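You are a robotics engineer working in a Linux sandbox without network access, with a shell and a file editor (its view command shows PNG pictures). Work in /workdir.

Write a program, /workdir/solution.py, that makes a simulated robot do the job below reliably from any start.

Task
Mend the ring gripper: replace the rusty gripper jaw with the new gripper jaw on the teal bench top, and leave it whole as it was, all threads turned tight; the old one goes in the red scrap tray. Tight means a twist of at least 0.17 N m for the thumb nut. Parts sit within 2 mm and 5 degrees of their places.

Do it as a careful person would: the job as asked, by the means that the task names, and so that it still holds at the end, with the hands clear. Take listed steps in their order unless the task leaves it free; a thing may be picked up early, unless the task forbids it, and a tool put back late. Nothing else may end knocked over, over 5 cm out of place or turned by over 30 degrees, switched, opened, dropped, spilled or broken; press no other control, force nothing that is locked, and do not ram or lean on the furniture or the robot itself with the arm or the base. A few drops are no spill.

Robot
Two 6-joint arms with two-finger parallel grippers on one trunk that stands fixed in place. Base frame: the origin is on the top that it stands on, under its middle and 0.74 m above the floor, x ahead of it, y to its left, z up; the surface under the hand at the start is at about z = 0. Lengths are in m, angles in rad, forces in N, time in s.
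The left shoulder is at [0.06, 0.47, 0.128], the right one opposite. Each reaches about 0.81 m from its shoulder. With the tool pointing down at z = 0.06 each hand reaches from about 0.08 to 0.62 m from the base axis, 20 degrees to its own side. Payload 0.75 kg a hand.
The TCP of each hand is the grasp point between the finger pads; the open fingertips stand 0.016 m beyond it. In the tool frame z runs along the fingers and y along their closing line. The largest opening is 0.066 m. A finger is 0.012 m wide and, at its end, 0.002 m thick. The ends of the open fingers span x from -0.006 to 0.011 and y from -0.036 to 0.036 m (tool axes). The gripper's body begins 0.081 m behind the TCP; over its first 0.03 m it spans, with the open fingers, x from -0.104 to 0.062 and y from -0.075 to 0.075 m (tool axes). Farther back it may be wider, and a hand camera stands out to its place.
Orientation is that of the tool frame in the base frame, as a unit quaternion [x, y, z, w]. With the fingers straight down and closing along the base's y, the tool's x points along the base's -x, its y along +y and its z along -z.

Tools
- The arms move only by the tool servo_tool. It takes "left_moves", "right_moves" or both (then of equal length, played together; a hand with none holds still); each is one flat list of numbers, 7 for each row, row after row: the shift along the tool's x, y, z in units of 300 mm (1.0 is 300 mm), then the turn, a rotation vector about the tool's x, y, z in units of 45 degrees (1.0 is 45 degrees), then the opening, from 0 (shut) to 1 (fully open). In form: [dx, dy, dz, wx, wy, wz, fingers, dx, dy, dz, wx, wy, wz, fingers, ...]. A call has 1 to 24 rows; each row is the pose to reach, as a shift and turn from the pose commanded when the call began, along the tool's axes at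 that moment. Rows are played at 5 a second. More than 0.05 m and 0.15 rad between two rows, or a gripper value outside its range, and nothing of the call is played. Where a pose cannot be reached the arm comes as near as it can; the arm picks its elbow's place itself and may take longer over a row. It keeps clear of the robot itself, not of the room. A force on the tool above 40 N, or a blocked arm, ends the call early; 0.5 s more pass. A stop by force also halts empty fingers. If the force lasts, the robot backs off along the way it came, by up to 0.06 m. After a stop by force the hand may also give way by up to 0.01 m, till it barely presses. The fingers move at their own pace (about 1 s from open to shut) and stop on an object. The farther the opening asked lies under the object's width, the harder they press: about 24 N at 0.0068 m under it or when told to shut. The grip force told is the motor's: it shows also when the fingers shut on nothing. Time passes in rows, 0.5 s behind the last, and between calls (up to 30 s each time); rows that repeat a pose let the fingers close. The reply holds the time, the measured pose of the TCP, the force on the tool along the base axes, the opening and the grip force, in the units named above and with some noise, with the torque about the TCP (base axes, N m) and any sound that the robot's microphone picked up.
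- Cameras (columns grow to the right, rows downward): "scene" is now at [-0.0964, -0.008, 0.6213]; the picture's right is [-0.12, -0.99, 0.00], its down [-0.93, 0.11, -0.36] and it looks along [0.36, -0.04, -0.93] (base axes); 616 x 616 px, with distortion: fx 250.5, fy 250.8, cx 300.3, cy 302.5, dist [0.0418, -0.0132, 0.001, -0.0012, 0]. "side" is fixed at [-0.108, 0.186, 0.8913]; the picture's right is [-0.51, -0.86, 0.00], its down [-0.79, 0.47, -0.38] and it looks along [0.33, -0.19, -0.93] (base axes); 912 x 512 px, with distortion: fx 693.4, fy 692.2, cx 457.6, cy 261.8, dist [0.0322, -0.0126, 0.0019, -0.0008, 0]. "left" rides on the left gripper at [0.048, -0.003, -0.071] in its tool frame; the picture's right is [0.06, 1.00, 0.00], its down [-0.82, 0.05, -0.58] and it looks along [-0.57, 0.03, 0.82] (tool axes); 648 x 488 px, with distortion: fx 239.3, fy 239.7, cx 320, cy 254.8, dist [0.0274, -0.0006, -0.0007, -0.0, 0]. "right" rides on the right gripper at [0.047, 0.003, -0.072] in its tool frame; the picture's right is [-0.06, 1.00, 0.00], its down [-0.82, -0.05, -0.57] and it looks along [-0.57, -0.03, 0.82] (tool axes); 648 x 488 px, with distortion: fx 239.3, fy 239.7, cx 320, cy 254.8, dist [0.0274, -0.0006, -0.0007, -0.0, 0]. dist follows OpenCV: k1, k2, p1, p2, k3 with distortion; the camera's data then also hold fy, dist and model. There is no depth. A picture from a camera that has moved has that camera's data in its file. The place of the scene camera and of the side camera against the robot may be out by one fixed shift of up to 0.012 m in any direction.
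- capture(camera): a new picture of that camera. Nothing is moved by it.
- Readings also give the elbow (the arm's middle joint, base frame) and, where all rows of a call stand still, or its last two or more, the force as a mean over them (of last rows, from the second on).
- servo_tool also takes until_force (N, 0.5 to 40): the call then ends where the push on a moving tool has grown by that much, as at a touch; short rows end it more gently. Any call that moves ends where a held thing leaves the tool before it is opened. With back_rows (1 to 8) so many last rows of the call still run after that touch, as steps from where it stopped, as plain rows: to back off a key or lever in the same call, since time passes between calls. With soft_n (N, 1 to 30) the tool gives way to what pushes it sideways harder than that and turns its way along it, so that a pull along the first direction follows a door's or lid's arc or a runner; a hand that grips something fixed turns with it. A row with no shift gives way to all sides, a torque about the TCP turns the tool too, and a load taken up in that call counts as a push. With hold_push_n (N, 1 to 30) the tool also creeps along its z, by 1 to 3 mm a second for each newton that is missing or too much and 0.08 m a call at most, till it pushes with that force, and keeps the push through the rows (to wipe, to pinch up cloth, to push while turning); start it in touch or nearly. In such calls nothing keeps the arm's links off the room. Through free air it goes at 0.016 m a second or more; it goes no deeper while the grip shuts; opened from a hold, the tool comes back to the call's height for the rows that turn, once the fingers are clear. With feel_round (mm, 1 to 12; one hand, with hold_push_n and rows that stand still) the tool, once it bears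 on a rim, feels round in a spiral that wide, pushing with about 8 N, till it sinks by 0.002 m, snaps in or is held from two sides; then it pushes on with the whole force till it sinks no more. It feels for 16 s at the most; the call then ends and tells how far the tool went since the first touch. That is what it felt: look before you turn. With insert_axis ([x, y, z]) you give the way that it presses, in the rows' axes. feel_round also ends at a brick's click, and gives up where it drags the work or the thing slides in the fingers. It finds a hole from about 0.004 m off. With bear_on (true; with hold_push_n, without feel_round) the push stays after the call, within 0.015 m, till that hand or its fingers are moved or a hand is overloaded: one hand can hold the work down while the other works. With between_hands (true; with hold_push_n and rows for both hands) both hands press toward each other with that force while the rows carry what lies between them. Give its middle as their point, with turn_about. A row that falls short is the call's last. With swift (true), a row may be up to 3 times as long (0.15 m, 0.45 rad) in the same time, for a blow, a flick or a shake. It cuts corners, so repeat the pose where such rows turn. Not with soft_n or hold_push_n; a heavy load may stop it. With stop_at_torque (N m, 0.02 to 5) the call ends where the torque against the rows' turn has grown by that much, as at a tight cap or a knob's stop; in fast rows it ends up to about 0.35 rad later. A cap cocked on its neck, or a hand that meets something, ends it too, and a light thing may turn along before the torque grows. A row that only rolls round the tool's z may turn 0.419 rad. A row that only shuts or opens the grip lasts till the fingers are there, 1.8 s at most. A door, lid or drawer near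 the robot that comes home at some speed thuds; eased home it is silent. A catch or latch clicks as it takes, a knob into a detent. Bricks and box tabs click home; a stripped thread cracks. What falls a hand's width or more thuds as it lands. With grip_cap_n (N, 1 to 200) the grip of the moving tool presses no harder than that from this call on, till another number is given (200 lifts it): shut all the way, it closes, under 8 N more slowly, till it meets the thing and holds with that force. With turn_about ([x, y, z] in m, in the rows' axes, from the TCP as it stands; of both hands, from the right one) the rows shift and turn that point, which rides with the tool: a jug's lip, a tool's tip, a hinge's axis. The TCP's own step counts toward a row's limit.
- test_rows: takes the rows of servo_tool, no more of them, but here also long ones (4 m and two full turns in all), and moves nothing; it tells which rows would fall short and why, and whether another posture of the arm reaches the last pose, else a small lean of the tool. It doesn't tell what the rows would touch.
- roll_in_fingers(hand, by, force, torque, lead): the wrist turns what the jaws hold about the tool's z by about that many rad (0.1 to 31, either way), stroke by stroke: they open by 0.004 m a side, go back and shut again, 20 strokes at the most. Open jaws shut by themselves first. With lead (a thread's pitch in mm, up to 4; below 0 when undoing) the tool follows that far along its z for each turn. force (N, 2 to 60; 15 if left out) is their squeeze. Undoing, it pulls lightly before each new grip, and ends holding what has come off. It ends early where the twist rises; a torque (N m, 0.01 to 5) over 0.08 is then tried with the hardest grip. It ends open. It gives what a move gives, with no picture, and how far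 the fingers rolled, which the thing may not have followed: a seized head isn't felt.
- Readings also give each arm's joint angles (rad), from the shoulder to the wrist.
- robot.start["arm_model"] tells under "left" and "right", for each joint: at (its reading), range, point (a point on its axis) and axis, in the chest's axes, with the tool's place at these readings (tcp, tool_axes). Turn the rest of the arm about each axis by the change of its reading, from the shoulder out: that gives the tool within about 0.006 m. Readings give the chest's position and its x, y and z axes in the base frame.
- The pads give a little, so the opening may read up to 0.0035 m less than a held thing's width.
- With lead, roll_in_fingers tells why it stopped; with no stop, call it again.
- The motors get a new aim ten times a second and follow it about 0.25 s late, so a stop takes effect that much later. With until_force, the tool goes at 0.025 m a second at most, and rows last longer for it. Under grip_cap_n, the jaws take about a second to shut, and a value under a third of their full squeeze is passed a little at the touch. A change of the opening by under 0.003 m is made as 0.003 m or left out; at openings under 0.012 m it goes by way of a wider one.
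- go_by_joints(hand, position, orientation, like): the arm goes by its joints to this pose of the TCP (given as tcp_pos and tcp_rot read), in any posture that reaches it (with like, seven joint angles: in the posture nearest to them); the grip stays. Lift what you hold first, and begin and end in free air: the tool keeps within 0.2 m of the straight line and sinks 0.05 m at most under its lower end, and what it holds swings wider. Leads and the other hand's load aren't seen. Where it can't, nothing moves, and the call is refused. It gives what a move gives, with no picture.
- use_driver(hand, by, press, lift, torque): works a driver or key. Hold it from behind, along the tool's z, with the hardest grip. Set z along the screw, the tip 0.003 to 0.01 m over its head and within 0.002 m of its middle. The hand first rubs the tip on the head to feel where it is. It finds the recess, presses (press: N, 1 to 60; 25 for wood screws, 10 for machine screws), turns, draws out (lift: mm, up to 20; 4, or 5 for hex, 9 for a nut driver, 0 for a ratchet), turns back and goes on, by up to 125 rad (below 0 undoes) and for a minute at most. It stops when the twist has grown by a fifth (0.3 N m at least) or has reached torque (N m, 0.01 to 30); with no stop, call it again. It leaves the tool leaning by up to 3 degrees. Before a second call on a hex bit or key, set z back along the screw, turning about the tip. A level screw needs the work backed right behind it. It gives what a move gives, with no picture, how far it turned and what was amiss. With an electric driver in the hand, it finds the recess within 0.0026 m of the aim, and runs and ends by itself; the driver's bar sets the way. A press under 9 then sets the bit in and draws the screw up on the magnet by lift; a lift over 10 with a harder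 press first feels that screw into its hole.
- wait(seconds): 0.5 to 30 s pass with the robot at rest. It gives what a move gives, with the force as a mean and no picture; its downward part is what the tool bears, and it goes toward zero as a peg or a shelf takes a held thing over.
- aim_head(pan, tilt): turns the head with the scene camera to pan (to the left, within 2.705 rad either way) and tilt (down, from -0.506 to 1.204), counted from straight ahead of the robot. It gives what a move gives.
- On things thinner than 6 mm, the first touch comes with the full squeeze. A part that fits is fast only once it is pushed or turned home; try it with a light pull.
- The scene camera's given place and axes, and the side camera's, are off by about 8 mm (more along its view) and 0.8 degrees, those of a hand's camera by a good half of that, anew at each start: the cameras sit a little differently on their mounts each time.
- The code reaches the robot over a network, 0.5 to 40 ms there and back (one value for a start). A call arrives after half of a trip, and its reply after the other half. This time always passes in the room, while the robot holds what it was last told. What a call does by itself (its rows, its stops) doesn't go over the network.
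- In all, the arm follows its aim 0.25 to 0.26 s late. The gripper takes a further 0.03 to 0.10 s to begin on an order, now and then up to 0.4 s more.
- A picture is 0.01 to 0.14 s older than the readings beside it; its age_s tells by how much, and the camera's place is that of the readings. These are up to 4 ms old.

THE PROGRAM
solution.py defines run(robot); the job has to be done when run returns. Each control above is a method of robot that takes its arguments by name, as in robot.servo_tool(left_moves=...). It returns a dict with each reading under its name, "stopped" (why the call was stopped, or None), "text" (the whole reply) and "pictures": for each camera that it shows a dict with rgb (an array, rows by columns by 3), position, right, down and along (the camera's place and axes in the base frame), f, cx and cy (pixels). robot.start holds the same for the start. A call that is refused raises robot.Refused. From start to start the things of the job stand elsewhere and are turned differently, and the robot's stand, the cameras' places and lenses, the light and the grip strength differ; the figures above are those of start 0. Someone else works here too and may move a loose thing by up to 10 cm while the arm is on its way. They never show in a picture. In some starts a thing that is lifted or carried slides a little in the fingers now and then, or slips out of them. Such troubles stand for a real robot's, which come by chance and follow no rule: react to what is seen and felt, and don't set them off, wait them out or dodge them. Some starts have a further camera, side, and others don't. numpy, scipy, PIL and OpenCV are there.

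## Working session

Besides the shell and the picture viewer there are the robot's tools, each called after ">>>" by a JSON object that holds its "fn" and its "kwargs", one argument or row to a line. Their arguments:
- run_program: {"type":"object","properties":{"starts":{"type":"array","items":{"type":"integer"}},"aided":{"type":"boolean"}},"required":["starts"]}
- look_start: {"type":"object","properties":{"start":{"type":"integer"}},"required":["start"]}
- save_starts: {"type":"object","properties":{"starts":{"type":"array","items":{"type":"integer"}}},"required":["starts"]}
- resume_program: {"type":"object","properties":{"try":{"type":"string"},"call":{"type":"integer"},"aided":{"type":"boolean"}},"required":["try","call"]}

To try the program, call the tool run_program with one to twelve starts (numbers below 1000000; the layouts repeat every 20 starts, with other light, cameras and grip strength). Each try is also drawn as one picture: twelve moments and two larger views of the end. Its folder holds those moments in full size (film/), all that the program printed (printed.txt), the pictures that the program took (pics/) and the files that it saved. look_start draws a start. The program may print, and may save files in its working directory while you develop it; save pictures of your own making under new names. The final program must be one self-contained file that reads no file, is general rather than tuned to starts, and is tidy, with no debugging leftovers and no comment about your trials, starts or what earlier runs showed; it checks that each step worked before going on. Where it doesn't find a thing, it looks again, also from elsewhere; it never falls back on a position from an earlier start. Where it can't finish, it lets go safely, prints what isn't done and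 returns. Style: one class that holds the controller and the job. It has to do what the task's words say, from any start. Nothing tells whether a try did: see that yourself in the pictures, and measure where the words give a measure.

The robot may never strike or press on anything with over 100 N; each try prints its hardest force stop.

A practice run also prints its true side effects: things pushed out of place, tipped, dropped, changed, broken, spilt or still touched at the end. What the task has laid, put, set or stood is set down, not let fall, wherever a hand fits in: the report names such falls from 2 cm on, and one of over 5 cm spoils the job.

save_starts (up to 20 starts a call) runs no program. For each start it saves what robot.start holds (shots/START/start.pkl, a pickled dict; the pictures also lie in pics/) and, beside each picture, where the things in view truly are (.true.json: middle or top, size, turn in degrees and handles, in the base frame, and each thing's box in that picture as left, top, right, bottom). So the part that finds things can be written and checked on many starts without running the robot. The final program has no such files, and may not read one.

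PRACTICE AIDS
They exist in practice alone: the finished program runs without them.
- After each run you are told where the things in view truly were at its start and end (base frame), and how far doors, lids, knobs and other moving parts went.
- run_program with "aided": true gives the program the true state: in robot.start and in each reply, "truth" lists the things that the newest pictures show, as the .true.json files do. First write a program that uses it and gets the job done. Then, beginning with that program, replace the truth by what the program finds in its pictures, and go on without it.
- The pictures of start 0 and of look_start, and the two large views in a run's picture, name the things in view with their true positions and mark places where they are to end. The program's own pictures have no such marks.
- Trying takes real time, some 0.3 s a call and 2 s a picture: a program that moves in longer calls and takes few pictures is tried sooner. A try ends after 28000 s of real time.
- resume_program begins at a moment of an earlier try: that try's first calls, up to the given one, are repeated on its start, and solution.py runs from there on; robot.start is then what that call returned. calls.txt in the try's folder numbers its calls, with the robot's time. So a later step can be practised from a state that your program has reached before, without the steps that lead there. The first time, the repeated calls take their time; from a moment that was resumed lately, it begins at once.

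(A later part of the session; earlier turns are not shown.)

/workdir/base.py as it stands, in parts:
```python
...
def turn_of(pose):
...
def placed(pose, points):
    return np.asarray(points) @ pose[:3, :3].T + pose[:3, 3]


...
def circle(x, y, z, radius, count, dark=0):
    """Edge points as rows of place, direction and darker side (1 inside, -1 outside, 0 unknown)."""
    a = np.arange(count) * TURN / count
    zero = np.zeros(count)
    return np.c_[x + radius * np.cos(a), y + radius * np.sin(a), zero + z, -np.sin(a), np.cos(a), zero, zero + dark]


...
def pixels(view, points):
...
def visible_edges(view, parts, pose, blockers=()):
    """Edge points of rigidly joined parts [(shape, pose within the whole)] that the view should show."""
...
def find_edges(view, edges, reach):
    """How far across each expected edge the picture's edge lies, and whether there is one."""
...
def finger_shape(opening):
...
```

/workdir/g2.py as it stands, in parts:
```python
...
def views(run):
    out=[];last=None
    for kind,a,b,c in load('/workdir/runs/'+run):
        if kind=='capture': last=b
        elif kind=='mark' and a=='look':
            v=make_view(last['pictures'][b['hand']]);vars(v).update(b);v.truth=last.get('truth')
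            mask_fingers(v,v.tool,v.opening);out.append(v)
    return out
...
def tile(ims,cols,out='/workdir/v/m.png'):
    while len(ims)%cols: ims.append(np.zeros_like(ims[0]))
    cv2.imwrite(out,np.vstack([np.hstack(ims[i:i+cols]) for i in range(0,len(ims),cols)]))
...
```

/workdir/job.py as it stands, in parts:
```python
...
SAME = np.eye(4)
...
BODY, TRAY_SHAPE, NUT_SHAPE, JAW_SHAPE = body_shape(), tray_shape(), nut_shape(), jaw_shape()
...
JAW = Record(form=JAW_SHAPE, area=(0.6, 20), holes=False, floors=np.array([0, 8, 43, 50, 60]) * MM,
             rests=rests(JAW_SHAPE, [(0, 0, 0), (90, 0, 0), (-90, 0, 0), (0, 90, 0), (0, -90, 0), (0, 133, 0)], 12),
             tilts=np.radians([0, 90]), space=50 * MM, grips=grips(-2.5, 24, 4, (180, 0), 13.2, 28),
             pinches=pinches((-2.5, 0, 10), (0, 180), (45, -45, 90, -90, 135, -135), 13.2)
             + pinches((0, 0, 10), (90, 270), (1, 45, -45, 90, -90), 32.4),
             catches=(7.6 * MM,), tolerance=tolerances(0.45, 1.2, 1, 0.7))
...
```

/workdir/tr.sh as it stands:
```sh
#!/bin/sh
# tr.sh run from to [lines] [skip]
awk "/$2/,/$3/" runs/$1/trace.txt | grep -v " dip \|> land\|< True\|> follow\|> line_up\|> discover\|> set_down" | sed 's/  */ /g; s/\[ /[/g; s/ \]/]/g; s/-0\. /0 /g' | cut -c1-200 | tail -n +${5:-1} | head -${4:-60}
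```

>>> {"fn": "run_program", "kwargs": {
  "starts": [2,8,4,9,1,3,5,10,11,15,16,19],
  "aided": true
}}

```text
start 2: the program ran to its end; ended at 1268 s after 937 calls; force stops 0; side effects: none; picture: runs/024_start2/film.png
truly, at the start (base frame, m): gripper jaw middle [0.338, -0.141, 0.024], turned 54.0 degrees; gripper jaw middle [0.272, -0.057, 0.066], turned 30.0 degrees; gripper jaw middle [0.228, -0.057, 0.066], turned 150.0 degrees; jaw cover middle [0.25, -0.07, 0.072], turned -90.0 degrees; guard ring middle [0.25, -0.07, 0.075], turned -90.0 degrees; thumb nut middle [0.289, -0.092, 0.086], turned -90.0 degrees; thumb nut middle [0.25, -0.025, 0.086], turned -90.0 degrees; thumb nut middle [0.211, -0.092, 0.086], turned -90.0 degrees; rusty gripper jaw middle [0.25, -0.095, 0.066], turned -90.0 degrees; red scrap tray top [0.215, -0.284, 0.004], turned -72.0 degrees; leaflet middle [0.5, -0.042, 0.133], turned -92.0 degrees; scrap tray middle [0.215, -0.284, 0.015], turned -72.0 degrees
truly, at the end (base frame, m): gripper jaw middle [0.25, -0.095, 0.066], turned -91.0 degrees; gripper jaw middle [0.272, -0.057, 0.066], turned 30.0 degrees; gripper jaw middle [0.228, -0.057, 0.066], turned 150.0 degrees; jaw cover middle [0.25, -0.07, 0.072], turned -90.0 degrees; guard ring middle [0.25, -0.069, 0.075], turned -90.0 degrees; thumb nut middle [0.289, -0.092, 0.086], turned 93.0 degrees; thumb nut middle [0.25, -0.025, 0.086], turned 72.0 degrees; thumb nut middle [0.211, -0.092, 0.086], turned 57.0 degrees; rusty gripper jaw middle [0.214, -0.286, 0.028], turned 0.0 degrees; red scrap tray top [0.215, -0.284, 0.004], turned -72.0 degrees; scrap tray middle [0.215, -0.284, 0.015], turned -72.0 degrees
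Trying to check the ring gripper: the thumb nut 2 is not seen in its place
Trying to check the ring gripper: the thumb nut 2 is not seen in its place
Trying to check the ring gripper: the thumb nut 2 is not seen in its place
Trying to check the ring gripper: the thumb nut 2 is not seen in its place
Trying to check the ring gripper: the thumb nut 2 is not seen in its place
Trying to check the ring gripper: the thumb nut 2 is not seen in its place
Trying to check the ring gripper: the thumb nut 2 is not seen in its place
Trying to check the ring gripper: the thumb nut 2 is not seen in its place
Trying to check the ring gripper: the thumb nut 2 is not seen in its place
Trying to check the ring gripper: the thumb nut 2 is not seen in its place
Not done: check the ring gripper

start 8: the program ran to its end; ended at 854 s after 747 calls; force stops 8, the hardest at 63 N; side effects: none; picture: runs/024_start8/film.png
truly, at the start (base frame, m): gripper jaw middle [0.245, 0.206, 0.024], turned -5.0 degrees; gripper jaw middle [0.122, 0.093, 0.066], turned 30.0 degrees; gripper jaw middle [0.078, 0.093, 0.066], turned 150.0 degrees; jaw cover middle [0.1, 0.08, 0.072], turned -90.0 degrees; guard ring middle [0.1, 0.08, 0.075], turned -90.0 degrees; thumb nut middle [0.139, 0.058, 0.086], turned -90.0 degrees; thumb nut middle [0.1, 0.125, 0.086], turned -90.0 degrees; thumb nut middle [0.061, 0.058, 0.086], turned -90.0 degrees; rusty gripper jaw middle [0.1, 0.055, 0.066], turned -90.0 degrees; red scrap tray top [0.063, -0.134, 0.004], turned -97.0 degrees
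truly, at the end (base frame, m): gripper jaw middle [0.1, 0.055, 0.066], turned -90.0 degrees; gripper jaw middle [0.122, 0.093, 0.066], turned 30.0 degrees; gripper jaw middle [0.078, 0.093, 0.066], turned 150.0 degrees; jaw cover middle [0.1, 0.079, 0.072], turned -90.0 degrees; guard ring middle [0.1, 0.08, 0.075], turned -90.0 degrees; thumb nut middle [0.123, 0.217, 0.017], turned 25.0 degrees; thumb nut middle [0.342, 0.269, 0.011], turned 93.0 degrees; thumb nut middle [0.181, 0.217, 0.017], turned -61.0 degrees; rusty gripper jaw middle [0.063, -0.133, 0.028], turned -1.0 degrees; red scrap tray top [0.063, -0.134, 0.004], turned -97.0 degrees
Trying to take off the thumb nut 1: the thumb nut 1 slipped out of the fingers
Trying to screw on the thumb nut 1: no hand gets at the thumb nut 1
Trying to screw on the thumb nut 1: stopped in row 16 (left hand): the force on the tool passed its limit at 48 N (the readings are from after the stop); the commanded pose is now the measured one
Trying to screw on the thumb nut 1: stopped in row 4 (left hand): the force on the tool passed its limit at 43 N (the readings are from after the stop); the commanded pose is now the measured one
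Trying to screw on the thumb nut 1: stopped in row 3 (left hand): the force on the tool passed its limit at 63 N (the readings are from after the stop); the commanded pose is now the measured one
Trying to screw on the thumb nut 1: stopped in row 3 (left hand): the force on the tool passed its limit at 47 N (the readings are from after the stop); the commanded pose is now the measured one
Trying to screw on the thumb nut 1: the thumb nut 1 slipped out of the fingers
Trying to screw on the thumb nut 1: stopped in row 9 (left hand): the force on the tool passed its limit at 55 N (the readings are from after the stop); the commanded pose is now the measured one
Trying to screw on the thumb nut 1: stopped in row 2 (left hand): the force on the tool passed its limit at 49 N (the readings are from after the stop); the commanded pose is now the measured one
Trying to screw on the thumb nut 1: stopped in row 6 (left hand): the force on the tool passed its limit at 62 N (the readings are from after the stop); the commanded pose is now the measured one
Trying to screw on the thumb nut 1: stopped in row 3 (left hand): the force on the tool passed its limit at 47 N (the readings are from after the stop); the commanded pose is now the measured one
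Not done: screw on the thumb nut 1; screw on the thumb nut 2; screw on the thumb nut 3; check the ring gripper

start 4: the program ran to its end; ended at 1082 s after 866 calls; force stops 0; side effects: none; picture: runs/024_start4/film.png
truly, at the start (base frame, m): gripper jaw middle [0.309, -0.059, 0.024], turned 72.0 degrees; gripper jaw middle [0.222, 0.043, 0.066], turned 30.0 degrees; gripper jaw middle [0.178, 0.043, 0.066], turned 150.0 degrees; jaw cover middle [0.2, 0.03, 0.072], turned -90.0 degrees; guard ring middle [0.2, 0.03, 0.075], turned -90.0 degrees; thumb nut middle [0.239, 0.008, 0.086], turned -90.0 degrees; thumb nut middle [0.2, 0.075, 0.086], turned -90.0 degrees; thumb nut middle [0.161, 0.008, 0.086], turned -90.0 degrees; rusty gripper jaw middle [0.2, 0.005, 0.066], turned -90.0 degrees; red scrap tray top [0.208, -0.168, 0.004], turned -104.0 degrees; leaflet middle [0.455, 0.053, 0.133], turned -96.0 degrees; scrap tray middle [0.208, -0.168, 0.015], turned -104.0 degrees
truly, at the end (base frame, m): gripper jaw middle [0.2, 0.004, 0.066], turned -90.0 degrees; gripper jaw middle [0.222, 0.043, 0.066], turned 30.0 degrees; gripper jaw middle [0.178, 0.043, 0.066], turned 150.0 degrees; jaw cover middle [0.2, 0.03, 0.072], turned -90.0 degrees; guard ring middle [0.201, 0.03, 0.075], turned -90.0 degrees; thumb nut middle [0.239, 0.008, 0.086], turned 79.0 degrees; thumb nut middle [0.2, 0.075, 0.086], turned 78.0 degrees; thumb nut middle [0.161, 0.008, 0.086], turned 62.0 degrees; rusty gripper jaw middle [0.207, -0.166, 0.028], turned 1.0 degrees; red scrap tray top [0.208, -0.168, 0.004], turned -104.0 degrees; scrap tray middle [0.208, -0.168, 0.015], turned -104.0 degrees
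The ring gripper is mended.

start 9: the program ran to its end; ended at 1112 s after 893 calls; force stops 0; side effects: none; picture: runs/024_start9/film.png
truly, at the start (base frame, m): gripper jaw middle [0.12, 0.196, 0.024], turned -77.0 degrees; gripper jaw middle [0.372, 0.143, 0.066], turned 30.0 degrees; gripper jaw middle [0.328, 0.143, 0.066], turned 150.0 degrees; jaw cover middle [0.35, 0.13, 0.072], turned -90.0 degrees; guard ring middle [0.35, 0.13, 0.075], turned -90.0 degrees; thumb nut middle [0.389, 0.108, 0.086], turned -90.0 degrees; thumb nut middle [0.35, 0.175, 0.086], turned -90.0 degrees; thumb nut middle [0.311, 0.108, 0.086], turned -90.0 degrees; rusty gripper jaw middle [0.35, 0.105, 0.066], turned -90.0 degrees; red scrap tray top [0.334, -0.128, 0.004], turned -94.0 degrees; scrap tray middle [0.334, -0.128, 0.015], turned -94.0 degrees; leaflet middle [0.559, 0.195, 0.133], turned -86.0 degrees
truly, at the end (base frame, m): gripper jaw middle [0.35, 0.104, 0.066], turned -90.0 degrees; gripper jaw middle [0.372, 0.143, 0.066], turned 30.0 degrees; gripper jaw middle [0.328, 0.143, 0.066], turned 150.0 degrees; jaw cover middle [0.351, 0.129, 0.072], turned -90.0 degrees; guard ring middle [0.35, 0.13, 0.075], turned -90.0 degrees; thumb nut middle [0.389, 0.108, 0.086], turned -34.0 degrees; thumb nut middle [0.35, 0.175, 0.086], turned 76.0 degrees; thumb nut middle [0.311, 0.108, 0.086], turned 82.0 degrees; rusty gripper jaw middle [0.333, -0.126, 0.028], turned 1.0 degrees; red scrap tray top [0.334, -0.128, 0.004], turned -94.0 degrees; scrap tray middle [0.334, -0.128, 0.015], turned -94.0 degrees
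The ring gripper is mended.

start 1: the program ran to its end; ended at 1271 s after 1059 calls; force stops 0; side effects: none; picture: runs/024_start1/film.png
truly, at the start (base frame, m): gripper jaw middle [0.175, 0.157, 0.024], turned -172.0 degrees; gripper jaw middle [0.172, 0.043, 0.066], turned 30.0 degrees; gripper jaw middle [0.128, 0.043, 0.066], turned 150.0 degrees; jaw cover middle [0.15, 0.03, 0.072], turned -90.0 degrees; guard ring middle [0.15, 0.03, 0.075], turned -90.0 degrees; thumb nut middle [0.189, 0.008, 0.086], turned -90.0 degrees; thumb nut middle [0.15, 0.075, 0.086], turned -90.0 degrees; thumb nut middle [0.111, 0.008, 0.086], turned -90.0 degrees; rusty gripper jaw middle [0.15, 0.005, 0.066], turned -90.0 degrees; red scrap tray top [0.11, -0.286, 0.004], turned -100.0 degrees; leaflet middle [0.361, -0.068, 0.133], turned -99.0 degrees; scrap tray middle [0.11, -0.286, 0.015], turned -100.0 degrees
truly, at the end (base frame, m): gripper jaw middle [0.15, 0.004, 0.066], turned -90.0 degrees; gripper jaw middle [0.172, 0.043, 0.066], turned 30.0 degrees; gripper jaw middle [0.128, 0.043, 0.066], turned 150.0 degrees; jaw cover middle [0.15, 0.03, 0.072], turned -90.0 degrees; guard ring middle [0.15, 0.029, 0.075], turned -90.0 degrees; thumb nut middle [0.189, 0.008, 0.086], turned 63.0 degrees; thumb nut middle [0.15, 0.075, 0.086], turned 56.0 degrees; thumb nut middle [0.111, 0.008, 0.086], turned 27.0 degrees; rusty gripper jaw middle [0.105, -0.289, 0.028], turned -1.0 degrees; red scrap tray top [0.11, -0.286, 0.004], turned -100.0 degrees; scrap tray middle [0.11, -0.286, 0.015], turned -100.0 degrees
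Trying to put the rusty jaw in the tray: the rusty jaw lies out of the reach of the fingers
Trying to fit the new jaw: the new jaw does not sit in its place
The ring gripper is mended.

start 3: the program ran to its end; ended at 1235 s after 940 calls; force stops 0; side effects: none; picture: runs/024_start3/film.png
truly, at the start (base frame, m): gripper jaw middle [0.066, 0.105, 0.024], turned 116.0 degrees; gripper jaw middle [0.172, -0.057, 0.066], turned 30.0 degrees; gripper jaw middle [0.128, -0.057, 0.066], turned 150.0 degrees; jaw cover middle [0.15, -0.07, 0.072], turned -90.0 degrees; guard ring middle [0.15, -0.07, 0.075], turned -90.0 degrees; thumb nut middle [0.189, -0.092, 0.086], turned -90.0 degrees; thumb nut middle [0.15, -0.025, 0.086], turned -90.0 degrees; thumb nut middle [0.111, -0.092, 0.086], turned -90.0 degrees; rusty gripper jaw middle [0.15, -0.095, 0.066], turned -90.0 degrees; red scrap tray top [0.11, -0.277, 0.004], turned -121.0 degrees; leaflet middle [0.376, -0.132, 0.133], turned -80.0 degrees; scrap tray middle [0.11, -0.277, 0.015], turned -121.0 degrees
truly, at the end (base frame, m): gripper jaw middle [0.15, -0.096, 0.066], turned -89.0 degrees; gripper jaw middle [0.172, -0.057, 0.066], turned 30.0 degrees; gripper jaw middle [0.128, -0.057, 0.066], turned 150.0 degrees; jaw cover middle [0.15, -0.07, 0.072], turned -90.0 degrees; guard ring middle [0.15, -0.071, 0.075], turned -90.0 degrees; thumb nut middle [0.189, -0.092, 0.086], turned 68.0 degrees; thumb nut middle [0.15, -0.025, 0.086], turned 75.0 degrees; thumb nut middle [0.111, -0.092, 0.086], turned 80.0 degrees; rusty gripper jaw middle [0.111, -0.276, 0.028], turned -1.0 degrees; red scrap tray top [0.11, -0.277, 0.004], turned -121.0 degrees; scrap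 tray middle [0.11, -0.277, 0.015], turned -121.0 degrees; leaflet middle [0.376, -0.132, 0.133], turned -80.0 degrees
Trying to check the ring gripper: the thumb nut 2 is not seen in its place
Trying to check the ring gripper: the thumb nut 1 is not seen in its place
Trying to check the ring gripper: the thumb nut 1 is not seen in its place
Trying to check the ring gripper: the thumb nut 2 is not seen in its place
The ring gripper is mended.

start 5: the program ran to its end; ended at 1200 s after 969 calls; force stops 0; side effects: none; picture: runs/024_start5/film.png
truly, at the start (base frame, m): gripper jaw middle [0.128, 0.16, 0.024], turned -156.0 degrees; gripper jaw middle [0.272, 0.143, 0.066], turned 30.0 degrees; gripper jaw middle [0.228, 0.143, 0.066], turned 150.0 degrees; jaw cover middle [0.25, 0.13, 0.072], turned -90.0 degrees; guard ring middle [0.25, 0.13, 0.075], turned -90.0 degrees; thumb nut middle [0.289, 0.108, 0.086], turned -90.0 degrees; thumb nut middle [0.25, 0.175, 0.086], turned -90.0 degrees; thumb nut middle [0.211, 0.108, 0.086], turned -90.0 degrees; rusty gripper jaw middle [0.25, 0.105, 0.066], turned -90.0 degrees; red scrap tray top [0.222, -0.137, 0.004], turned -77.0 degrees; leaflet middle [0.493, 0.163, 0.133], turned -101.0 degrees; scrap tray middle [0.222, -0.137, 0.015], turned -77.0 degrees
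truly, at the end (base frame, m): gripper jaw middle [0.25, 0.105, 0.066], turned -90.0 degrees; gripper jaw middle [0.272, 0.143, 0.066], turned 30.0 degrees; gripper jaw middle [0.228, 0.143, 0.066], turned 150.0 degrees; jaw cover middle [0.25, 0.13, 0.072], turned -90.0 degrees; guard ring middle [0.25, 0.129, 0.075], turned -90.0 degrees; thumb nut middle [0.289, 0.108, 0.086], turned 83.0 degrees; thumb nut middle [0.25, 0.175, 0.086], turned 89.0 degrees; thumb nut middle [0.211, 0.108, 0.086], turned 76.0 degrees; rusty gripper jaw middle [0.224, -0.139, 0.028], turned 0.0 degrees; red scrap tray top [0.222, -0.137, 0.004], turned -77.0 degrees; scrap tray middle [0.222, -0.137, 0.015], turned -77.0 degrees; leaflet middle [0.493, 0.163, 0.133], turned -101.0 degrees
The ring gripper is mended.

start 10: the program ran to its end; ended at 2101 s after 2689 calls; force stops 0; side effects: none; picture: runs/024_start10/film.png
truly, at the start (base frame, m): gripper jaw middle [0.293, -0.01, 0.024], turned -94.0 degrees; gripper jaw middle [0.222, 0.043, 0.066], turned 30.0 degrees; gripper jaw middle [0.178, 0.043, 0.066], turned 150.0 degrees; jaw cover middle [0.2, 0.03, 0.072], turned -90.0 degrees; guard ring middle [0.2, 0.03, 0.075], turned -90.0 degrees; thumb nut middle [0.239, 0.008, 0.086], turned -90.0 degrees; thumb nut middle [0.2, 0.075, 0.086], turned -90.0 degrees; thumb nut middle [0.161, 0.008, 0.086], turned -90.0 degrees; rusty gripper jaw middle [0.2, 0.005, 0.066], turned -90.0 degrees; red scrap tray top [0.183, -0.199, 0.004], turned -64.0 degrees; leaflet middle [0.437, 0.066, 0.133], turned -90.0 degrees; scrap tray middle [0.183, -0.199, 0.015], turned -64.0 degrees
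truly, at the end (base frame, m): gripper jaw middle [0.281, -0.117, 0.024], turned -89.0 degrees; gripper jaw middle [0.222, 0.043, 0.066], turned 30.0 degrees; gripper jaw middle [0.178, 0.043, 0.066], turned 150.0 degrees; jaw cover middle [0.02, 0.18, 0.012], turned -135.0 degrees; guard ring middle [0.257, 0.262, 0.01], turned -46.0 degrees; thumb nut middle [0.258, 0.16, 0.017], turned 18.0 degrees; thumb nut middle [0.198, 0.161, 0.017], turned 64.0 degrees; thumb nut middle [0.098, 0.141, 0.017], turned 18.0 degrees; rusty gripper jaw middle [0.185, -0.203, 0.028], turned 1.0 degrees; red scrap tray top [0.183, -0.199, 0.004], turned -64.0 degrees; scrap tray middle [0.183, -0.199, 0.015], turned -64.0 degrees
Trying to put the rusty jaw in the tray: the ring gripper does not show in the picture
Trying to put the rusty jaw in the tray: the ring gripper does not show in the picture
Trying to put the rusty jaw in the tray: something is in the way
Trying to put the rusty jaw in the tray: something is in the way
Trying to fit the new jaw: the new jaw does not go in
Trying to fit the new jaw: the new jaw does not go in
Trying to fit the new jaw: the new jaw sticks above its seat
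Trying to fit the new jaw: the new jaw does not go in
Trying to fit the new jaw: the new jaw does not go in
Trying to fit the new jaw: the new jaw does not go in
Trying to fit the new jaw: the new jaw does not go in
Trying to fit the new jaw: the new jaw does not go in
Trying to fit the new jaw: the new jaw sticks above its seat
Trying to fit the new jaw: the new jaw does not go in
Not done: fit the new jaw; fit the jaw cover; fit the guard ring; screw on the thumb nut 1; screw on the thumb nut 2; screw on the thumb nut 3; check the ring gripper

start 11: the program ran to its end; ended at 1130 s after 938 calls; force stops 0; side effects: none; picture: runs/024_start11/film.png
truly, at the start (base frame, m): gripper jaw middle [0.322, 0.134, 0.024], turned -113.0 degrees; gripper jaw middle [0.222, 0.093, 0.066], turned 30.0 degrees; gripper jaw middle [0.178, 0.093, 0.066], turned 150.0 degrees; jaw cover middle [0.2, 0.08, 0.072], turned -90.0 degrees; guard ring middle [0.2, 0.08, 0.075], turned -90.0 degrees; thumb nut middle [0.239, 0.058, 0.086], turned -90.0 degrees; thumb nut middle [0.2, 0.125, 0.086], turned -90.0 degrees; thumb nut middle [0.161, 0.058, 0.086], turned -90.0 degrees; rusty gripper jaw middle [0.2, 0.055, 0.066], turned -90.0 degrees; red scrap tray top [0.199, -0.207, 0.004], turned -125.0 degrees; leaflet middle [0.463, 0.205, 0.133], turned -88.0 degrees; scrap tray middle [0.199, -0.207, 0.015], turned -125.0 degrees
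truly, at the end (base frame, m): gripper jaw middle [0.2, 0.054, 0.066], turned -90.0 degrees; gripper jaw middle [0.222, 0.093, 0.066], turned 30.0 degrees; gripper jaw middle [0.178, 0.093, 0.066], turned 150.0 degrees; jaw cover middle [0.2, 0.08, 0.072], turned -90.0 degrees; guard ring middle [0.2, 0.08, 0.075], turned -90.0 degrees; thumb nut middle [0.239, 0.058, 0.086], turned 74.0 degrees; thumb nut middle [0.2, 0.125, 0.086], turned 76.0 degrees; thumb nut middle [0.161, 0.058, 0.086], turned 31.0 degrees; rusty gripper jaw middle [0.199, -0.209, 0.028], turned 0.0 degrees; red scrap tray top [0.199, -0.207, 0.004], turned -125.0 degrees; scrap tray middle [0.199, -0.207, 0.015], turned -125.0 degrees; leaflet middle [0.463, 0.205, 0.133], turned -88.0 degrees
The ring gripper is mended.

start 15: the program ran to its end; ended at 704 s after 566 calls; force stops 0; side effects: none; picture: runs/024_start15/film.png
truly, at the start (base frame, m): gripper jaw middle [0.185, 0.235, 0.024], turned -84.0 degrees; gripper jaw middle [0.172, 0.093, 0.066], turned 30.0 degrees; gripper jaw middle [0.128, 0.093, 0.066], turned 150.0 degrees; jaw cover middle [0.15, 0.08, 0.072], turned -90.0 degrees; guard ring middle [0.15, 0.08, 0.075], turned -90.0 degrees; thumb nut middle [0.189, 0.058, 0.086], turned -90.0 degrees; thumb nut middle [0.15, 0.125, 0.086], turned -90.0 degrees; thumb nut middle [0.111, 0.058, 0.086], turned -90.0 degrees; rusty gripper jaw middle [0.15, 0.055, 0.066], turned -90.0 degrees; red scrap tray top [0.126, -0.107, 0.004], turned -94.0 degrees
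truly, at the end (base frame, m): gripper jaw middle [0.259, -0.041, 0.024], turned 180.0 degrees; gripper jaw middle [0.172, 0.093, 0.066], turned 30.0 degrees; gripper jaw middle [0.128, 0.093, 0.066], turned 150.0 degrees; jaw cover middle [-0.035, 0.14, 0.012], turned -134.0 degrees; guard ring middle [0.38, 0.439, 0.01], turned 0.0 degrees; thumb nut middle [0.081, 0.219, 0.017], turned 17.0 degrees; thumb nut middle [0.139, 0.219, 0.017], turned 54.0 degrees; thumb nut middle [0.042, 0.179, 0.017], turned 8.0 degrees; rusty gripper jaw middle [0.126, -0.106, 0.028], turned 0.0 degrees; red scrap tray top [0.126, -0.107, 0.004], turned -94.0 degrees; leaflet middle [0.39, 0.09, 0.133], turned -80.0 degrees
Trying to fit the new jaw: the new jaw does not sit in its place
Trying to fit the new jaw: the new jaw does not sit in its place
Trying to fit the new jaw: the new jaw has slid in the fingers
Trying to fit the new jaw: the left hand finds no way to [0.5 0.5 0.1]
Trying to fit the new jaw: the left hand finds no way to [0.5 0.5 0.1]
Trying to fit the new jaw: the left hand finds no way to [0.5 0.5 0.1]
Trying to fit the new jaw: the left hand finds no way to [0.5 0.5 0.1]
Trying to fit the new jaw: the left hand finds no way to [0.5 0.5 0.1]
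Trying to fit the new jaw: the left hand finds no way to [0.5 0.5 0.1]
Trying to fit the new jaw: the left hand finds no way to [0.5 0.5 0.1]
Not done: fit the new jaw; fit the jaw cover; fit the guard ring; screw on the thumb nut 1; screw on the thumb nut 2; screw on the thumb nut 3; check the ring gripper

start 16: the program ran to its end; ended at 1168 s after 895 calls; force stops 0; side effects: none; picture: runs/024_start16/film.png
truly, at the start (base frame, m): gripper jaw middle [0.371, 0.074, 0.024], turned -84.0 degrees; gripper jaw middle [0.272, -0.007, 0.066], turned 30.0 degrees; gripper jaw middle [0.228, -0.007, 0.066], turned 150.0 degrees; jaw cover middle [0.25, -0.02, 0.072], turned -90.0 degrees; guard ring middle [0.25, -0.02, 0.075], turned -90.0 degrees; thumb nut middle [0.289, -0.042, 0.086], turned -90.0 degrees; thumb nut middle [0.25, 0.025, 0.086], turned -90.0 degrees; thumb nut middle [0.211, -0.042, 0.086], turned -90.0 degrees; rusty gripper jaw middle [0.25, -0.045, 0.066], turned -90.0 degrees; red scrap tray top [0.188, -0.32, 0.004], turned -76.0 degrees; leaflet middle [0.525, -0.149, 0.133], turned -85.0 degrees; scrap tray middle [0.188, -0.32, 0.015], turned -76.0 degrees
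truly, at the end (base frame, m): gripper jaw middle [0.25, -0.045, 0.066], turned -89.0 degrees; gripper jaw middle [0.272, -0.007, 0.066], turned 30.0 degrees; gripper jaw middle [0.228, -0.007, 0.066], turned 150.0 degrees; jaw cover middle [0.25, -0.02, 0.072], turned -90.0 degrees; guard ring middle [0.25, -0.02, 0.075], turned -90.0 degrees; thumb nut middle [0.289, -0.042, 0.086], turned 24.0 degrees; thumb nut middle [0.25, 0.025, 0.086], turned 96.0 degrees; thumb nut middle [0.211, -0.042, 0.086], turned 33.0 degrees; rusty gripper jaw middle [0.187, -0.319, 0.028], turned 0.0 degrees; red scrap tray top [0.188, -0.32, 0.004], turned -76.0 degrees; scrap tray middle [0.188, -0.32, 0.015], turned -76.0 degrees
Trying to fit the new jaw: the new jaw has slid in the fingers
The ring gripper is mended.

start 19: the program ran to its end; ended at 1357 s after 1146 calls; force stops 0; side effects: none; picture: runs/024_start19/film.png
truly, at the start (base frame, m): gripper jaw middle [0.214, 0.264, 0.024], turned -52.0 degrees; gripper jaw middle [0.222, 0.093, 0.066], turned 30.0 degrees; gripper jaw middle [0.178, 0.093, 0.066], turned 150.0 degrees; jaw cover middle [0.2, 0.08, 0.072], turned -90.0 degrees; guard ring middle [0.2, 0.08, 0.075], turned -90.0 degrees; thumb nut middle [0.239, 0.058, 0.086], turned -90.0 degrees; thumb nut middle [0.2, 0.125, 0.086], turned -90.0 degrees; thumb nut middle [0.161, 0.058, 0.086], turned -90.0 degrees; rusty gripper jaw middle [0.2, 0.055, 0.066], turned -90.0 degrees; red scrap tray top [0.09, -0.238, 0.004], turned -110.0 degrees; leaflet middle [0.447, 0.096, 0.133], turned -80.0 degrees; scrap tray middle [0.09, -0.238, 0.015], turned -110.0 degrees
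truly, at the end (base frame, m): gripper jaw middle [0.2, 0.055, 0.066], turned -90.0 degrees; gripper jaw middle [0.222, 0.093, 0.066], turned 30.0 degrees; gripper jaw middle [0.178, 0.093, 0.066], turned 150.0 degrees; jaw cover middle [0.201, 0.08, 0.072], turned -90.0 degrees; guard ring middle [0.2, 0.08, 0.075], turned -90.0 degrees; thumb nut middle [0.239, 0.058, 0.086], turned 61.0 degrees; thumb nut middle [0.2, 0.125, 0.086], turned 49.0 degrees; thumb nut middle [0.161, 0.058, 0.086], turned 41.0 degrees; rusty gripper jaw middle [0.093, -0.24, 0.028], turned 0.0 degrees; red scrap tray top [0.09, -0.238, 0.004], turned -110.0 degrees; scrap tray middle [0.09, -0.238, 0.015], turned -110.0 degrees
Trying to fit the new jaw: the new jaw does not sit in its place
Trying to screw on the thumb nut 1: the thumb nut 1 is tight above its seat
Trying to screw on the thumb nut 1: the thumb nut 1 is tight above its seat
Trying to screw on the thumb nut 1: the thumb nut 1 is tight above its seat
The ring gripper is mended.
```

```bash
cd /workdir
./tr.sh 024_start10 "== find the rusty" "== fit the new" 60 | cut -c1-170
```

```text
 325 448.1 == find the rusty jaw
 325 448.1 > find_rust
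 325 448.1 > visit [201.1 28.9 60.] 0
 325 448.1 > travel [195. 47.9 125.5]
 329 456.7 look#29 loc=True 0.80/525 corr [-0.6 -0.1 -0.2 -0.1 0.2 0.1]
 329 456.7 == True 4 calls 6 s
 329 456.7 == put the rusty jaw in the tray
 329 456.7 > scrap
 329 456.7 > bring rusty jaw .
 329 456.7 > fetch rusty jaw .
 329 456.7 > travel [240. 451.2 290.]
 330 461.4 > calibrate
 330 461.4 > travel [184.8 -28.9 190.]
 332 465.6 look#30 loc=True 0.83/472 corr [-3.2 1.4 7.6 0.4 -2.6 -3.6]
 332 465.6 > travel [195.7 9.6 170.]
 334 468.5 look#31 loc=True 0.84/569 corr [3.1 -2.3 -0.6 -0.2 -0.1 -0.2]
 334 468.5 > travel [195.7 9.6 160.]
 336 474.3 look#32 loc=True 0.86/575 corr [-1.2 4.6 -0.3 -0.3 -0.2 -0.1]
 336 474.3 > travel [165.7 -96.2 150.]
 338 477.2 look#33 loc=True 0.83/449 corr [1.3 -2.7 1.2 0. 0.2 -0.1]
 339 478.6 > travel [201. 1.9 116.]
 343 486.4 look#34 loc=False 0.46/289 corr [0. 0. 0. 0 0 0.]
 343 486.4 TROUBLE Trouble('the ring gripper does not show in the picture')
 343 486.4 > scrap
 343 486.4 > bring rusty jaw .
 343 486.4 > fetch rusty jaw .
 343 486.4 > travel [201. 1.9 116.]
 345 487.5 look#35 loc=False 0.54/348 corr [0. 0. 0. 0 0. -0.]
 345 487.5 TROUBLE Trouble('the ring gripper does not show in the picture')
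 345 487.5 > scrap
 345 487.5 > bring rusty jaw .
 345 487.5 > fetch rusty jaw .
 345 487.5 > travel [201. 9.9 116.]
 350 497.1 look#36 loc=True 0.75/465 corr [-0.3 -0.2 -1.4 0.1 0. 0.]
 359 505.8 TROUBLE Trouble('something is in the way')
 359 505.8 > scrap
 359 505.8 > bring rusty jaw .
 359 505.8 > fetch rusty jaw .
 359 505.8 > travel [201. 9.9 116.]
 361 507.0 look#37 loc=True 0.77/478 corr [0.2 0.1 0.2 0. -0.1 0.]
 370 516.1 TROUBLE Trouble('something is in the way')
 370 516.1 > scrap
 370 516.1 > bring rusty jaw .
 370 516.1 > fetch rusty jaw .
 370 516.1 > travel [240. -451.2 290.]
 373 523.5 > travel [201. 9.9 116.]
 376 528.8 look#38 loc=True 0.77/438 corr [0.2 -0.3 -0.1 0 -0.3 -0.1]
 382 533.5 look#39 loc=True 0.67/391 corr [-0.4 -0.4 0.3 0.1 0. -0.1]
 387 539.0 look#40 loc=True 0.71/193 corr [0.4 0.3 -0.3 0 -0.1 0.1]
 load 0.76/105x4 held [6.5 0.3 24.7] tilt [-1.8 0.2] to seat [-1.1 2.2 18.6 -0.4 -0.2 0.8] true-est [0.3 -0.8 1.4] yaw -90.0 tilt 1/0
 387 539.0 > put_aside rusty jaw .
 387 539.0 > travel [85.7 -80.3 74.9]
 391 544.4 look#41 loc=False 0.65/17 corr [0. 0. 0. 0. 0 -0.]
 load 0.77/106x4 held [6.3 0.3 25.2] tilt [-2.5 0.3] true-est [-1.9 -0.4 3.6] yaw -180.0 tilt 1/1
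 397 550.7 < False
 397 550.7 > leave rusty jaw
 401 554.3 look#42 loc=True 0.84/57 corr [0.2 -0.5 0.7 -0.2 0.1 0.1]
 401 554.3 accept rusty jaw True 0.83/130 [-1.3 -1. 0.3 -0.1 0.1 -0.] at [-122.1 -109.4 -2.4 -0.6 -0.1 -179.3] true-est [-1. -0.7 2.4] yaw -179.0 tilt 0/0
 401 554.3 > fetch rusty jaw .
 401 554.3 > travel [240. 451.2 290.]
```

```bash
cd /workdir && awk '$1>=350 && $1<=359' runs/024_start10/trace.txt | cut -c1-170; ./tr.sh 024_start10 "== fit the new" "== fit the jaw cov" 75 | cut -c1-180 | grep -v "> travel"
```

```text
 350  497.1    look#36 loc=True 0.75/465 corr [-0.3 -0.2 -1.4  0.1  0.   0. ]
 354  501.9    > land 0.002
 355  502.6     dip 3.5 moved [0. 0. 0.] F [ 0.1 -3.6 16.8] sag [-0. -3.  2.  7. -7. -1.] fr 22
 356  503.4     dip 5.8 moved [ 0. -0.  0.] F [ -4.  -14.2  11. ] sag [-0. -3.  2.  7. -7. -1.] fr 22
 357  504.1     dip 8.0 moved [ 0. -0.  0.] F [ -3.2 -11.5  15.4] sag [-0. -3.  2.  7. -7. -1.] fr 22
 358  504.9     dip 10.3 moved [ 0. -0.  0.] F [ -4.2 -15.1  15.8] sag [-0. -3.  2.  7. -7. -1.] fr 22
 358  504.9     < True
 359  505.8    TROUBLE Trouble('something is in the way')
 359  505.8 > scrap
 359  505.8  > bring rusty jaw .
 359  505.8   > fetch rusty jaw .
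 359  505.8    > travel [201.    9.9 116. ]
 441 606.8 == fit the new jaw
 441 606.8 > fit new jaw
 441 606.8 > bring new jaw .
 441 606.8 > fetch new jaw .
 441 606.8 > find new jaw
 443 610.1 > visit [298.6 -10.3 15.]
 445 614.5 look#49 loc=True 0.68/273 corr [-0.2 0.6 -0.9 0.1 -0.2 -0.]
 445 614.5 accept new jaw True 0.88/129 at [93.2 -40.5 0.6 0.7 0.3 -93.8] true-est [-0.1 0.7 -0.6] yaw -94.0 tilt 0/1
 451 626.1 look#50 loc=False 0.52/84 corr [0. 0. 0. 0 0. 0.]
 451 626.1 accept new jaw True 0.86/132 [-1.6 -0.4 0.8 -0.3 -0.6 -0.2] at [91.6 -40.8 1.3 0.9 -0.4 -94.] true-est [1.7 1. -1.3] yaw -94.0 tilt 0/1
 457 631.0 look#51 loc=False 0.75/15 corr [0. 0. 0. 0. 0 -0.]
 457 631.0 accept new jaw True 0.88/163 [0 -0.6 -1.2 -0.3 0.6 0.] at [91.6 -41.5 0.2 0.2 -0.2 -93.9] true-est [1.5 1.5 -0.2] yaw -94.0 tilt 0/0
 458 631.9 grip rank 0 lean 1 right [1.1 0.7 1.3 0. 1.2 2.7]
 461 635.8 look#52 loc=False 0.43/16 corr [0. 0. 0. 0. 0. 0.]
 load 0.78/119x14 held [0 -1.1 24.5] tilt [0.4 0.] true-est [1.7 3.3 1.5] yaw -92.0 tilt 1/1
 461 635.8 > insert new jaw [201. 3.4 42.]
 465 639.9 look#53 loc=False 0.45/228 corr [0. 0. 0. 0. 0 0.]
 load 0.78/118x4 held [0. -1.2 24.4] tilt [0.3 0.1] to seat [0.2 -0.1 42.2 0.4 0.2 0.3] true-est [1.8 1.8 0.8] yaw -90.0 tilt 1/0
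 469 642.8 look#54 loc=False 0.34/151 corr [0. 0. 0. 0. 0 -0.]
 load 0.77/125x4 held [0.8 -1.4 24.4] tilt [-0.6 -0.3] to seat [0 0.2 9.8 0.6 -0.4 -1.8] true-est [2.3 1.6 1.2] yaw -90.0 tilt 0/1
 474 646.0 look#55 loc=False 0.36/163 corr [0. 0. 0. 0 0 -0.]
 load 0.81/131x4 held [1. -1.3 23.9] tilt [-0.4 -0.4] to seat [0.5 0. 10.5 1.3 -0.4 -0.1] true-est [2.8 1. 0.5] yaw -89.0 tilt 1/1
 479 649.0 look#56 loc=False 0.32/144 corr [0. 0. 0. 0 0 0.]
 load 0.77/127x4 held [1.1 -1.4 23.6] tilt [-0.3 -0.3] to seat [0. 1.3 9.8 1.3 -0.1 -0.2] true-est [2.1 1.8 0.2] yaw -89.0 tilt 1/1
 488 655.2 look#57 loc=False 0.35/155 corr [0. 0. 0. 0. 0 0.]
 load 0.82/136x4 held [1.1 -1.3 23.4] tilt [0. -0.4] to seat [0.6 0.3 10.7 0.8 -0.4 0.3] true-est [1.6 1.6 0.4] yaw -88.0 tilt 1/1
 490 656.0 look#58 loc=False 0.35/156 corr [0. 0. 0. 0. 0. 0.]
 load 0.82/134x4 held [0.9 -1.3 23.9] tilt [-0.2 -0.5] to seat [0.1 0.3 10.4 1. -0.4 -0.1] true-est [2.2 1.7 0.6] yaw -89.0 tilt 1/1
 496 660.0 look#59 loc=False 0.32/140 corr [0. 0. 0. 0 0. 0.]
 load 0.82/135x4 held [1.1 -1.3 23.4] tilt [0. -0.4] to seat [0.2 -1.1 8.7 0.3 -0.3 -0.1] true-est [2.1 1.8 0.3] yaw -89.0 tilt 0/0
 500 662.6 look#60 loc=False 0.34/151 corr [0. 0. 0. 0. 0. -0.]
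 load 0.80/132x4 held [1.1 -1.3 23.4] tilt [0.1 -0.4] to seat [-0.1 -0.2 8.9 0.4 -0.3 -0.1] true-est [2.4 0.9 0.1] yaw -89.0 tilt 0/1
 505 665.6 look#61 loc=False 0.33/148 corr [0. 0. 0. 0. 0 0.]
 load 0.79/129x4 held [1.1 -1.3 23.3] tilt [0.1 -0.3] to seat [0.6 0.1 8.9 0.5 -0.4 -0.] true-est [2.7 1.6 0.1] yaw -89.0 tilt 0/1
 511 669.6 look#62 loc=False 0.33/148 corr [0. 0. 0. 0. 0. 0.]
 load 0.78/129x4 held [1.1 -1.3 23.4] tilt [0.1 -0.4] to seat [0.5 0.4 12.7 1.2 -0.6 -0.] true-est [1.9 1.6 0.3] yaw -89.0 tilt 1/1
 513 670.5 look#63 loc=False 0.36/156 corr [0. 0. 0. 0. 0. 0.]
 load 0.80/135x4 held [1.2 -1.3 23.3] tilt [0.2 -0.3] to seat [0.2 0.9 10.4 1. -0.6 -0.] true-est [2.1 1.1 -0.4] yaw -89.0 tilt 1/1
 518 673.8 look#64 loc=False 0.35/155 corr [0. 0. 0. 0 0. 0.]
 load 0.80/136x4 held [1.1 -1.4 23.5] tilt [0.3 -0.2] to seat [1. 1.2 11.9 1.3 -0.7 0.1] true-est [2.4 1.8 0.1] yaw -88.0 tilt 1/1
 523 676.8 look#65 loc=False 0.35/154 corr [0. 0. 0. 0. 0. 0.]
 load 0.82/143x4 held [0.9 -1.3 23.7] tilt [0.4 -0.4] to seat [0.2 -0.2 9.6 0.5 -1. -0.2] true-est [2.3 1.9 0.4] yaw -89.0 tilt 1/1
 525 677.7 look#66 loc=False 0.39/171 corr [0. 0. 0. 0 0. 0.]
 load 0.80/136x4 held [0.9 -1.3 23.7] tilt [0.4 -0.4] to seat [-0.3 -0.1 9.8 0.5 -0.9 0.] true-est [2.8 1.8 0.2] yaw -88.0 tilt 0/1
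 530 680.9 look#67 loc=False 0.38/167 corr [0. 0. 0. 0. 0. -0.]
 load 0.85/131x4 held [1. -1.2 23.7] tilt [0.3 -0.7] to seat [-0.8 -0.2 12.6 0.6 -1.4 0.] true-est [2.4 2. 0.4] yaw -88.0 tilt 1/1
 535 684.1 look#68 loc=False 0.38/171 corr [0. 0. 0. 0. 0. 0.]
 load 0.76/129x4 held [1. -1.4 23.4] tilt [0.4 -0.2] to seat [0.8 0.8 12.6 1.1 -1.4 0.6] true-est [1.9 1.1 0.4] yaw -88.0 tilt 1/2
 540 687.2 look#69 loc=False 0.38/166 corr [0. 0. 0. 0. 0. -0.]
 load 0.78/135x4 held [1. -1.4 23.5] tilt [0.4 -0.3] to seat [0.4 0.8 10.8 1. -1.4 -0.1] true-est [2.2 1.1 0.2] yaw -89.0 tilt 1/2
 549 693.4 look#70 loc=False 0.35/153 corr [0. 0. 0. 0 0 0.]
 load 0.81/142x4 held [1.1 -1.4 23.5] tilt [0.3 -0.2] to seat [-0.8 -1.8 8.3 0. -0.9 -0.2] true-est [2.3 1.3 0.7] yaw -89.0 tilt 1/1
 554 696.5 look#71 loc=False 0.36/156 corr [0. 0. 0. 0. 0 -0.]
 load 0.81/144x4 held [1.1 -1.4 23.4] tilt [0.4 -0.2] to seat [-0.8 -1. 9. 0.3 -0.9 -0.] true-est [2.3 1.6 0.] yaw -88.0 tilt 1/1
 559 699.5 look#72 loc=False 0.35/152 corr [0. 0. 0. 0. 0. -0.]
 load 0.79/142x4 held [1. -1.4 23.6] tilt [0.4 -0.2] to seat [0.2 1.4 8.2 0.9 -1.1 0.] true-est [2.3 1.5 0.8] yaw -89.0 tilt 1/1
 568 705.7 look#73 loc=False 0.36/161 corr [0. 0. 0. 0. 0. -0.]
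 load 0.80/137x4 held [0.9 -1.3 23.7] tilt [0.4 -0.4] to seat [-1.4 0.1 8.2 0.6 -1.4 -0.3] true-est [2. 1.6 0.8] yaw -89.0 tilt 1/1
 573 708.8 look#74 loc=False 0.32/140 corr [0. 0. 0. 0. 0. 0.]
 load 0.76/133x4 held [1. -1.4 23.5] tilt [0.4 -0.2] to seat [0.1 -0.4 9. 1.1 -0.1 0.5] true-est [2. 1.3 0.] yaw -88.0 tilt 1/1
 578 712.1 look#75 loc=False 0.38/170 corr [0. 0. 0. 0 0 0.]
 load 0.81/142x4 held [1. -1.4 23.5] tilt [0.5 -0.2] to seat [-0.1 -0.7 10.8 1.2 0. 0.4] true-est [2.2 0.7 0.2] yaw -88.0 tilt 1/1
 583 715.2 look#76 loc=False 0.35/156 corr [0. 0. 0. 0 0 -0.]
 load 0.83/137x4 held [0.9 -1.3 23.5] tilt [0.5 -0.4] to seat [0.3 0.8 11.6 1.7 -0.2 -0.] true-est [1.8 1.4 0.4] yaw -89.0 tilt 1/2
 588 718.3 look#77 loc=False 0.37/165 corr [0. 0. 0. 0. 0 -0.]
 load 0.81/133x4 held [0.9 -1.4 23.5] tilt [0.6 -0.3] to seat [1. -0.3 9.2 1.3 -0.4 -0.] true-est [2.3 1.4 0.8] yaw -89.0 tilt 1/1
 598 725.2 look#78 loc=False 0.37/163 corr [0. 0. 0. 0. 0 -0.]
 load 0.81/133x4 held [1. -1.4 23.6] tilt [0.8 -0.3] to seat [1.2 0.3 10.2 1.2 -0.3 0.1] true-est [2. 0.7 0.8] yaw -89.0 tilt 1/1
 603 728.3 look#79 loc=False 0.37/166 corr [0. 0. 0. 0 0. -0.]
 load 0.80/132x4 held [1. -1.3 23.6] tilt [0.7 -0.4] to seat [-0.2 0.5 11.4 1.5 -0.2 -0.2] true-est [2.4 1.6 0.7] yaw -89.0 tilt 1/1
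 608 731.4 look#80 loc=False 0.36/158 corr [0. 0. 0. 0 0 -0.]
```

```bash
cd /workdir && python - <<'E'
from g2 import *
V=views('024_start10');ims=[]
for n in (30,34,54):
    v=V[n]
    parts=[(BODY,SAME)]+[(JAW.form,t[3]) for t in v.things if t[1]=='home']
    im=cv2.resize(v.rgb[...,::-1],None,fx=1.5,fy=1.5,interpolation=cv2.INTER_CUBIC)
    e=visible_edges(v,parts,v.fixture);off,found=find_edges(v,e,2)
    for u,ok in zip((e.spots+.5)*1.5-.5,found&(abs(off)<.8)): cv2.circle(im,tuple(u.round().astype(int)),1,(0,255,0) if ok else (255,0,255),-1)
    for u in pixels(v,placed(v.tool,finger_shape(v.opening).edges[:,:3])): cv2.circle(im,tuple(((u+.5)*1.5-.5).round().astype(int)),2,(0,255,255),-1)
    ims.append(im);m=inv(v.tool)@v.pose;print(n,v.hand,m[:3,3]*1e3,np.degrees(turn_of(m)))
tile(ims,2)
E
```

```text
30 right [ 45.31   2.39 -62.33] [-27.02 -27.8   88.86]
34 right [ 47.14   4.3  -62.49] [-27.38 -27.66  88.68]
54 right [ 47.19   4.34 -62.71] [-27.44 -27.66  88.68]
```

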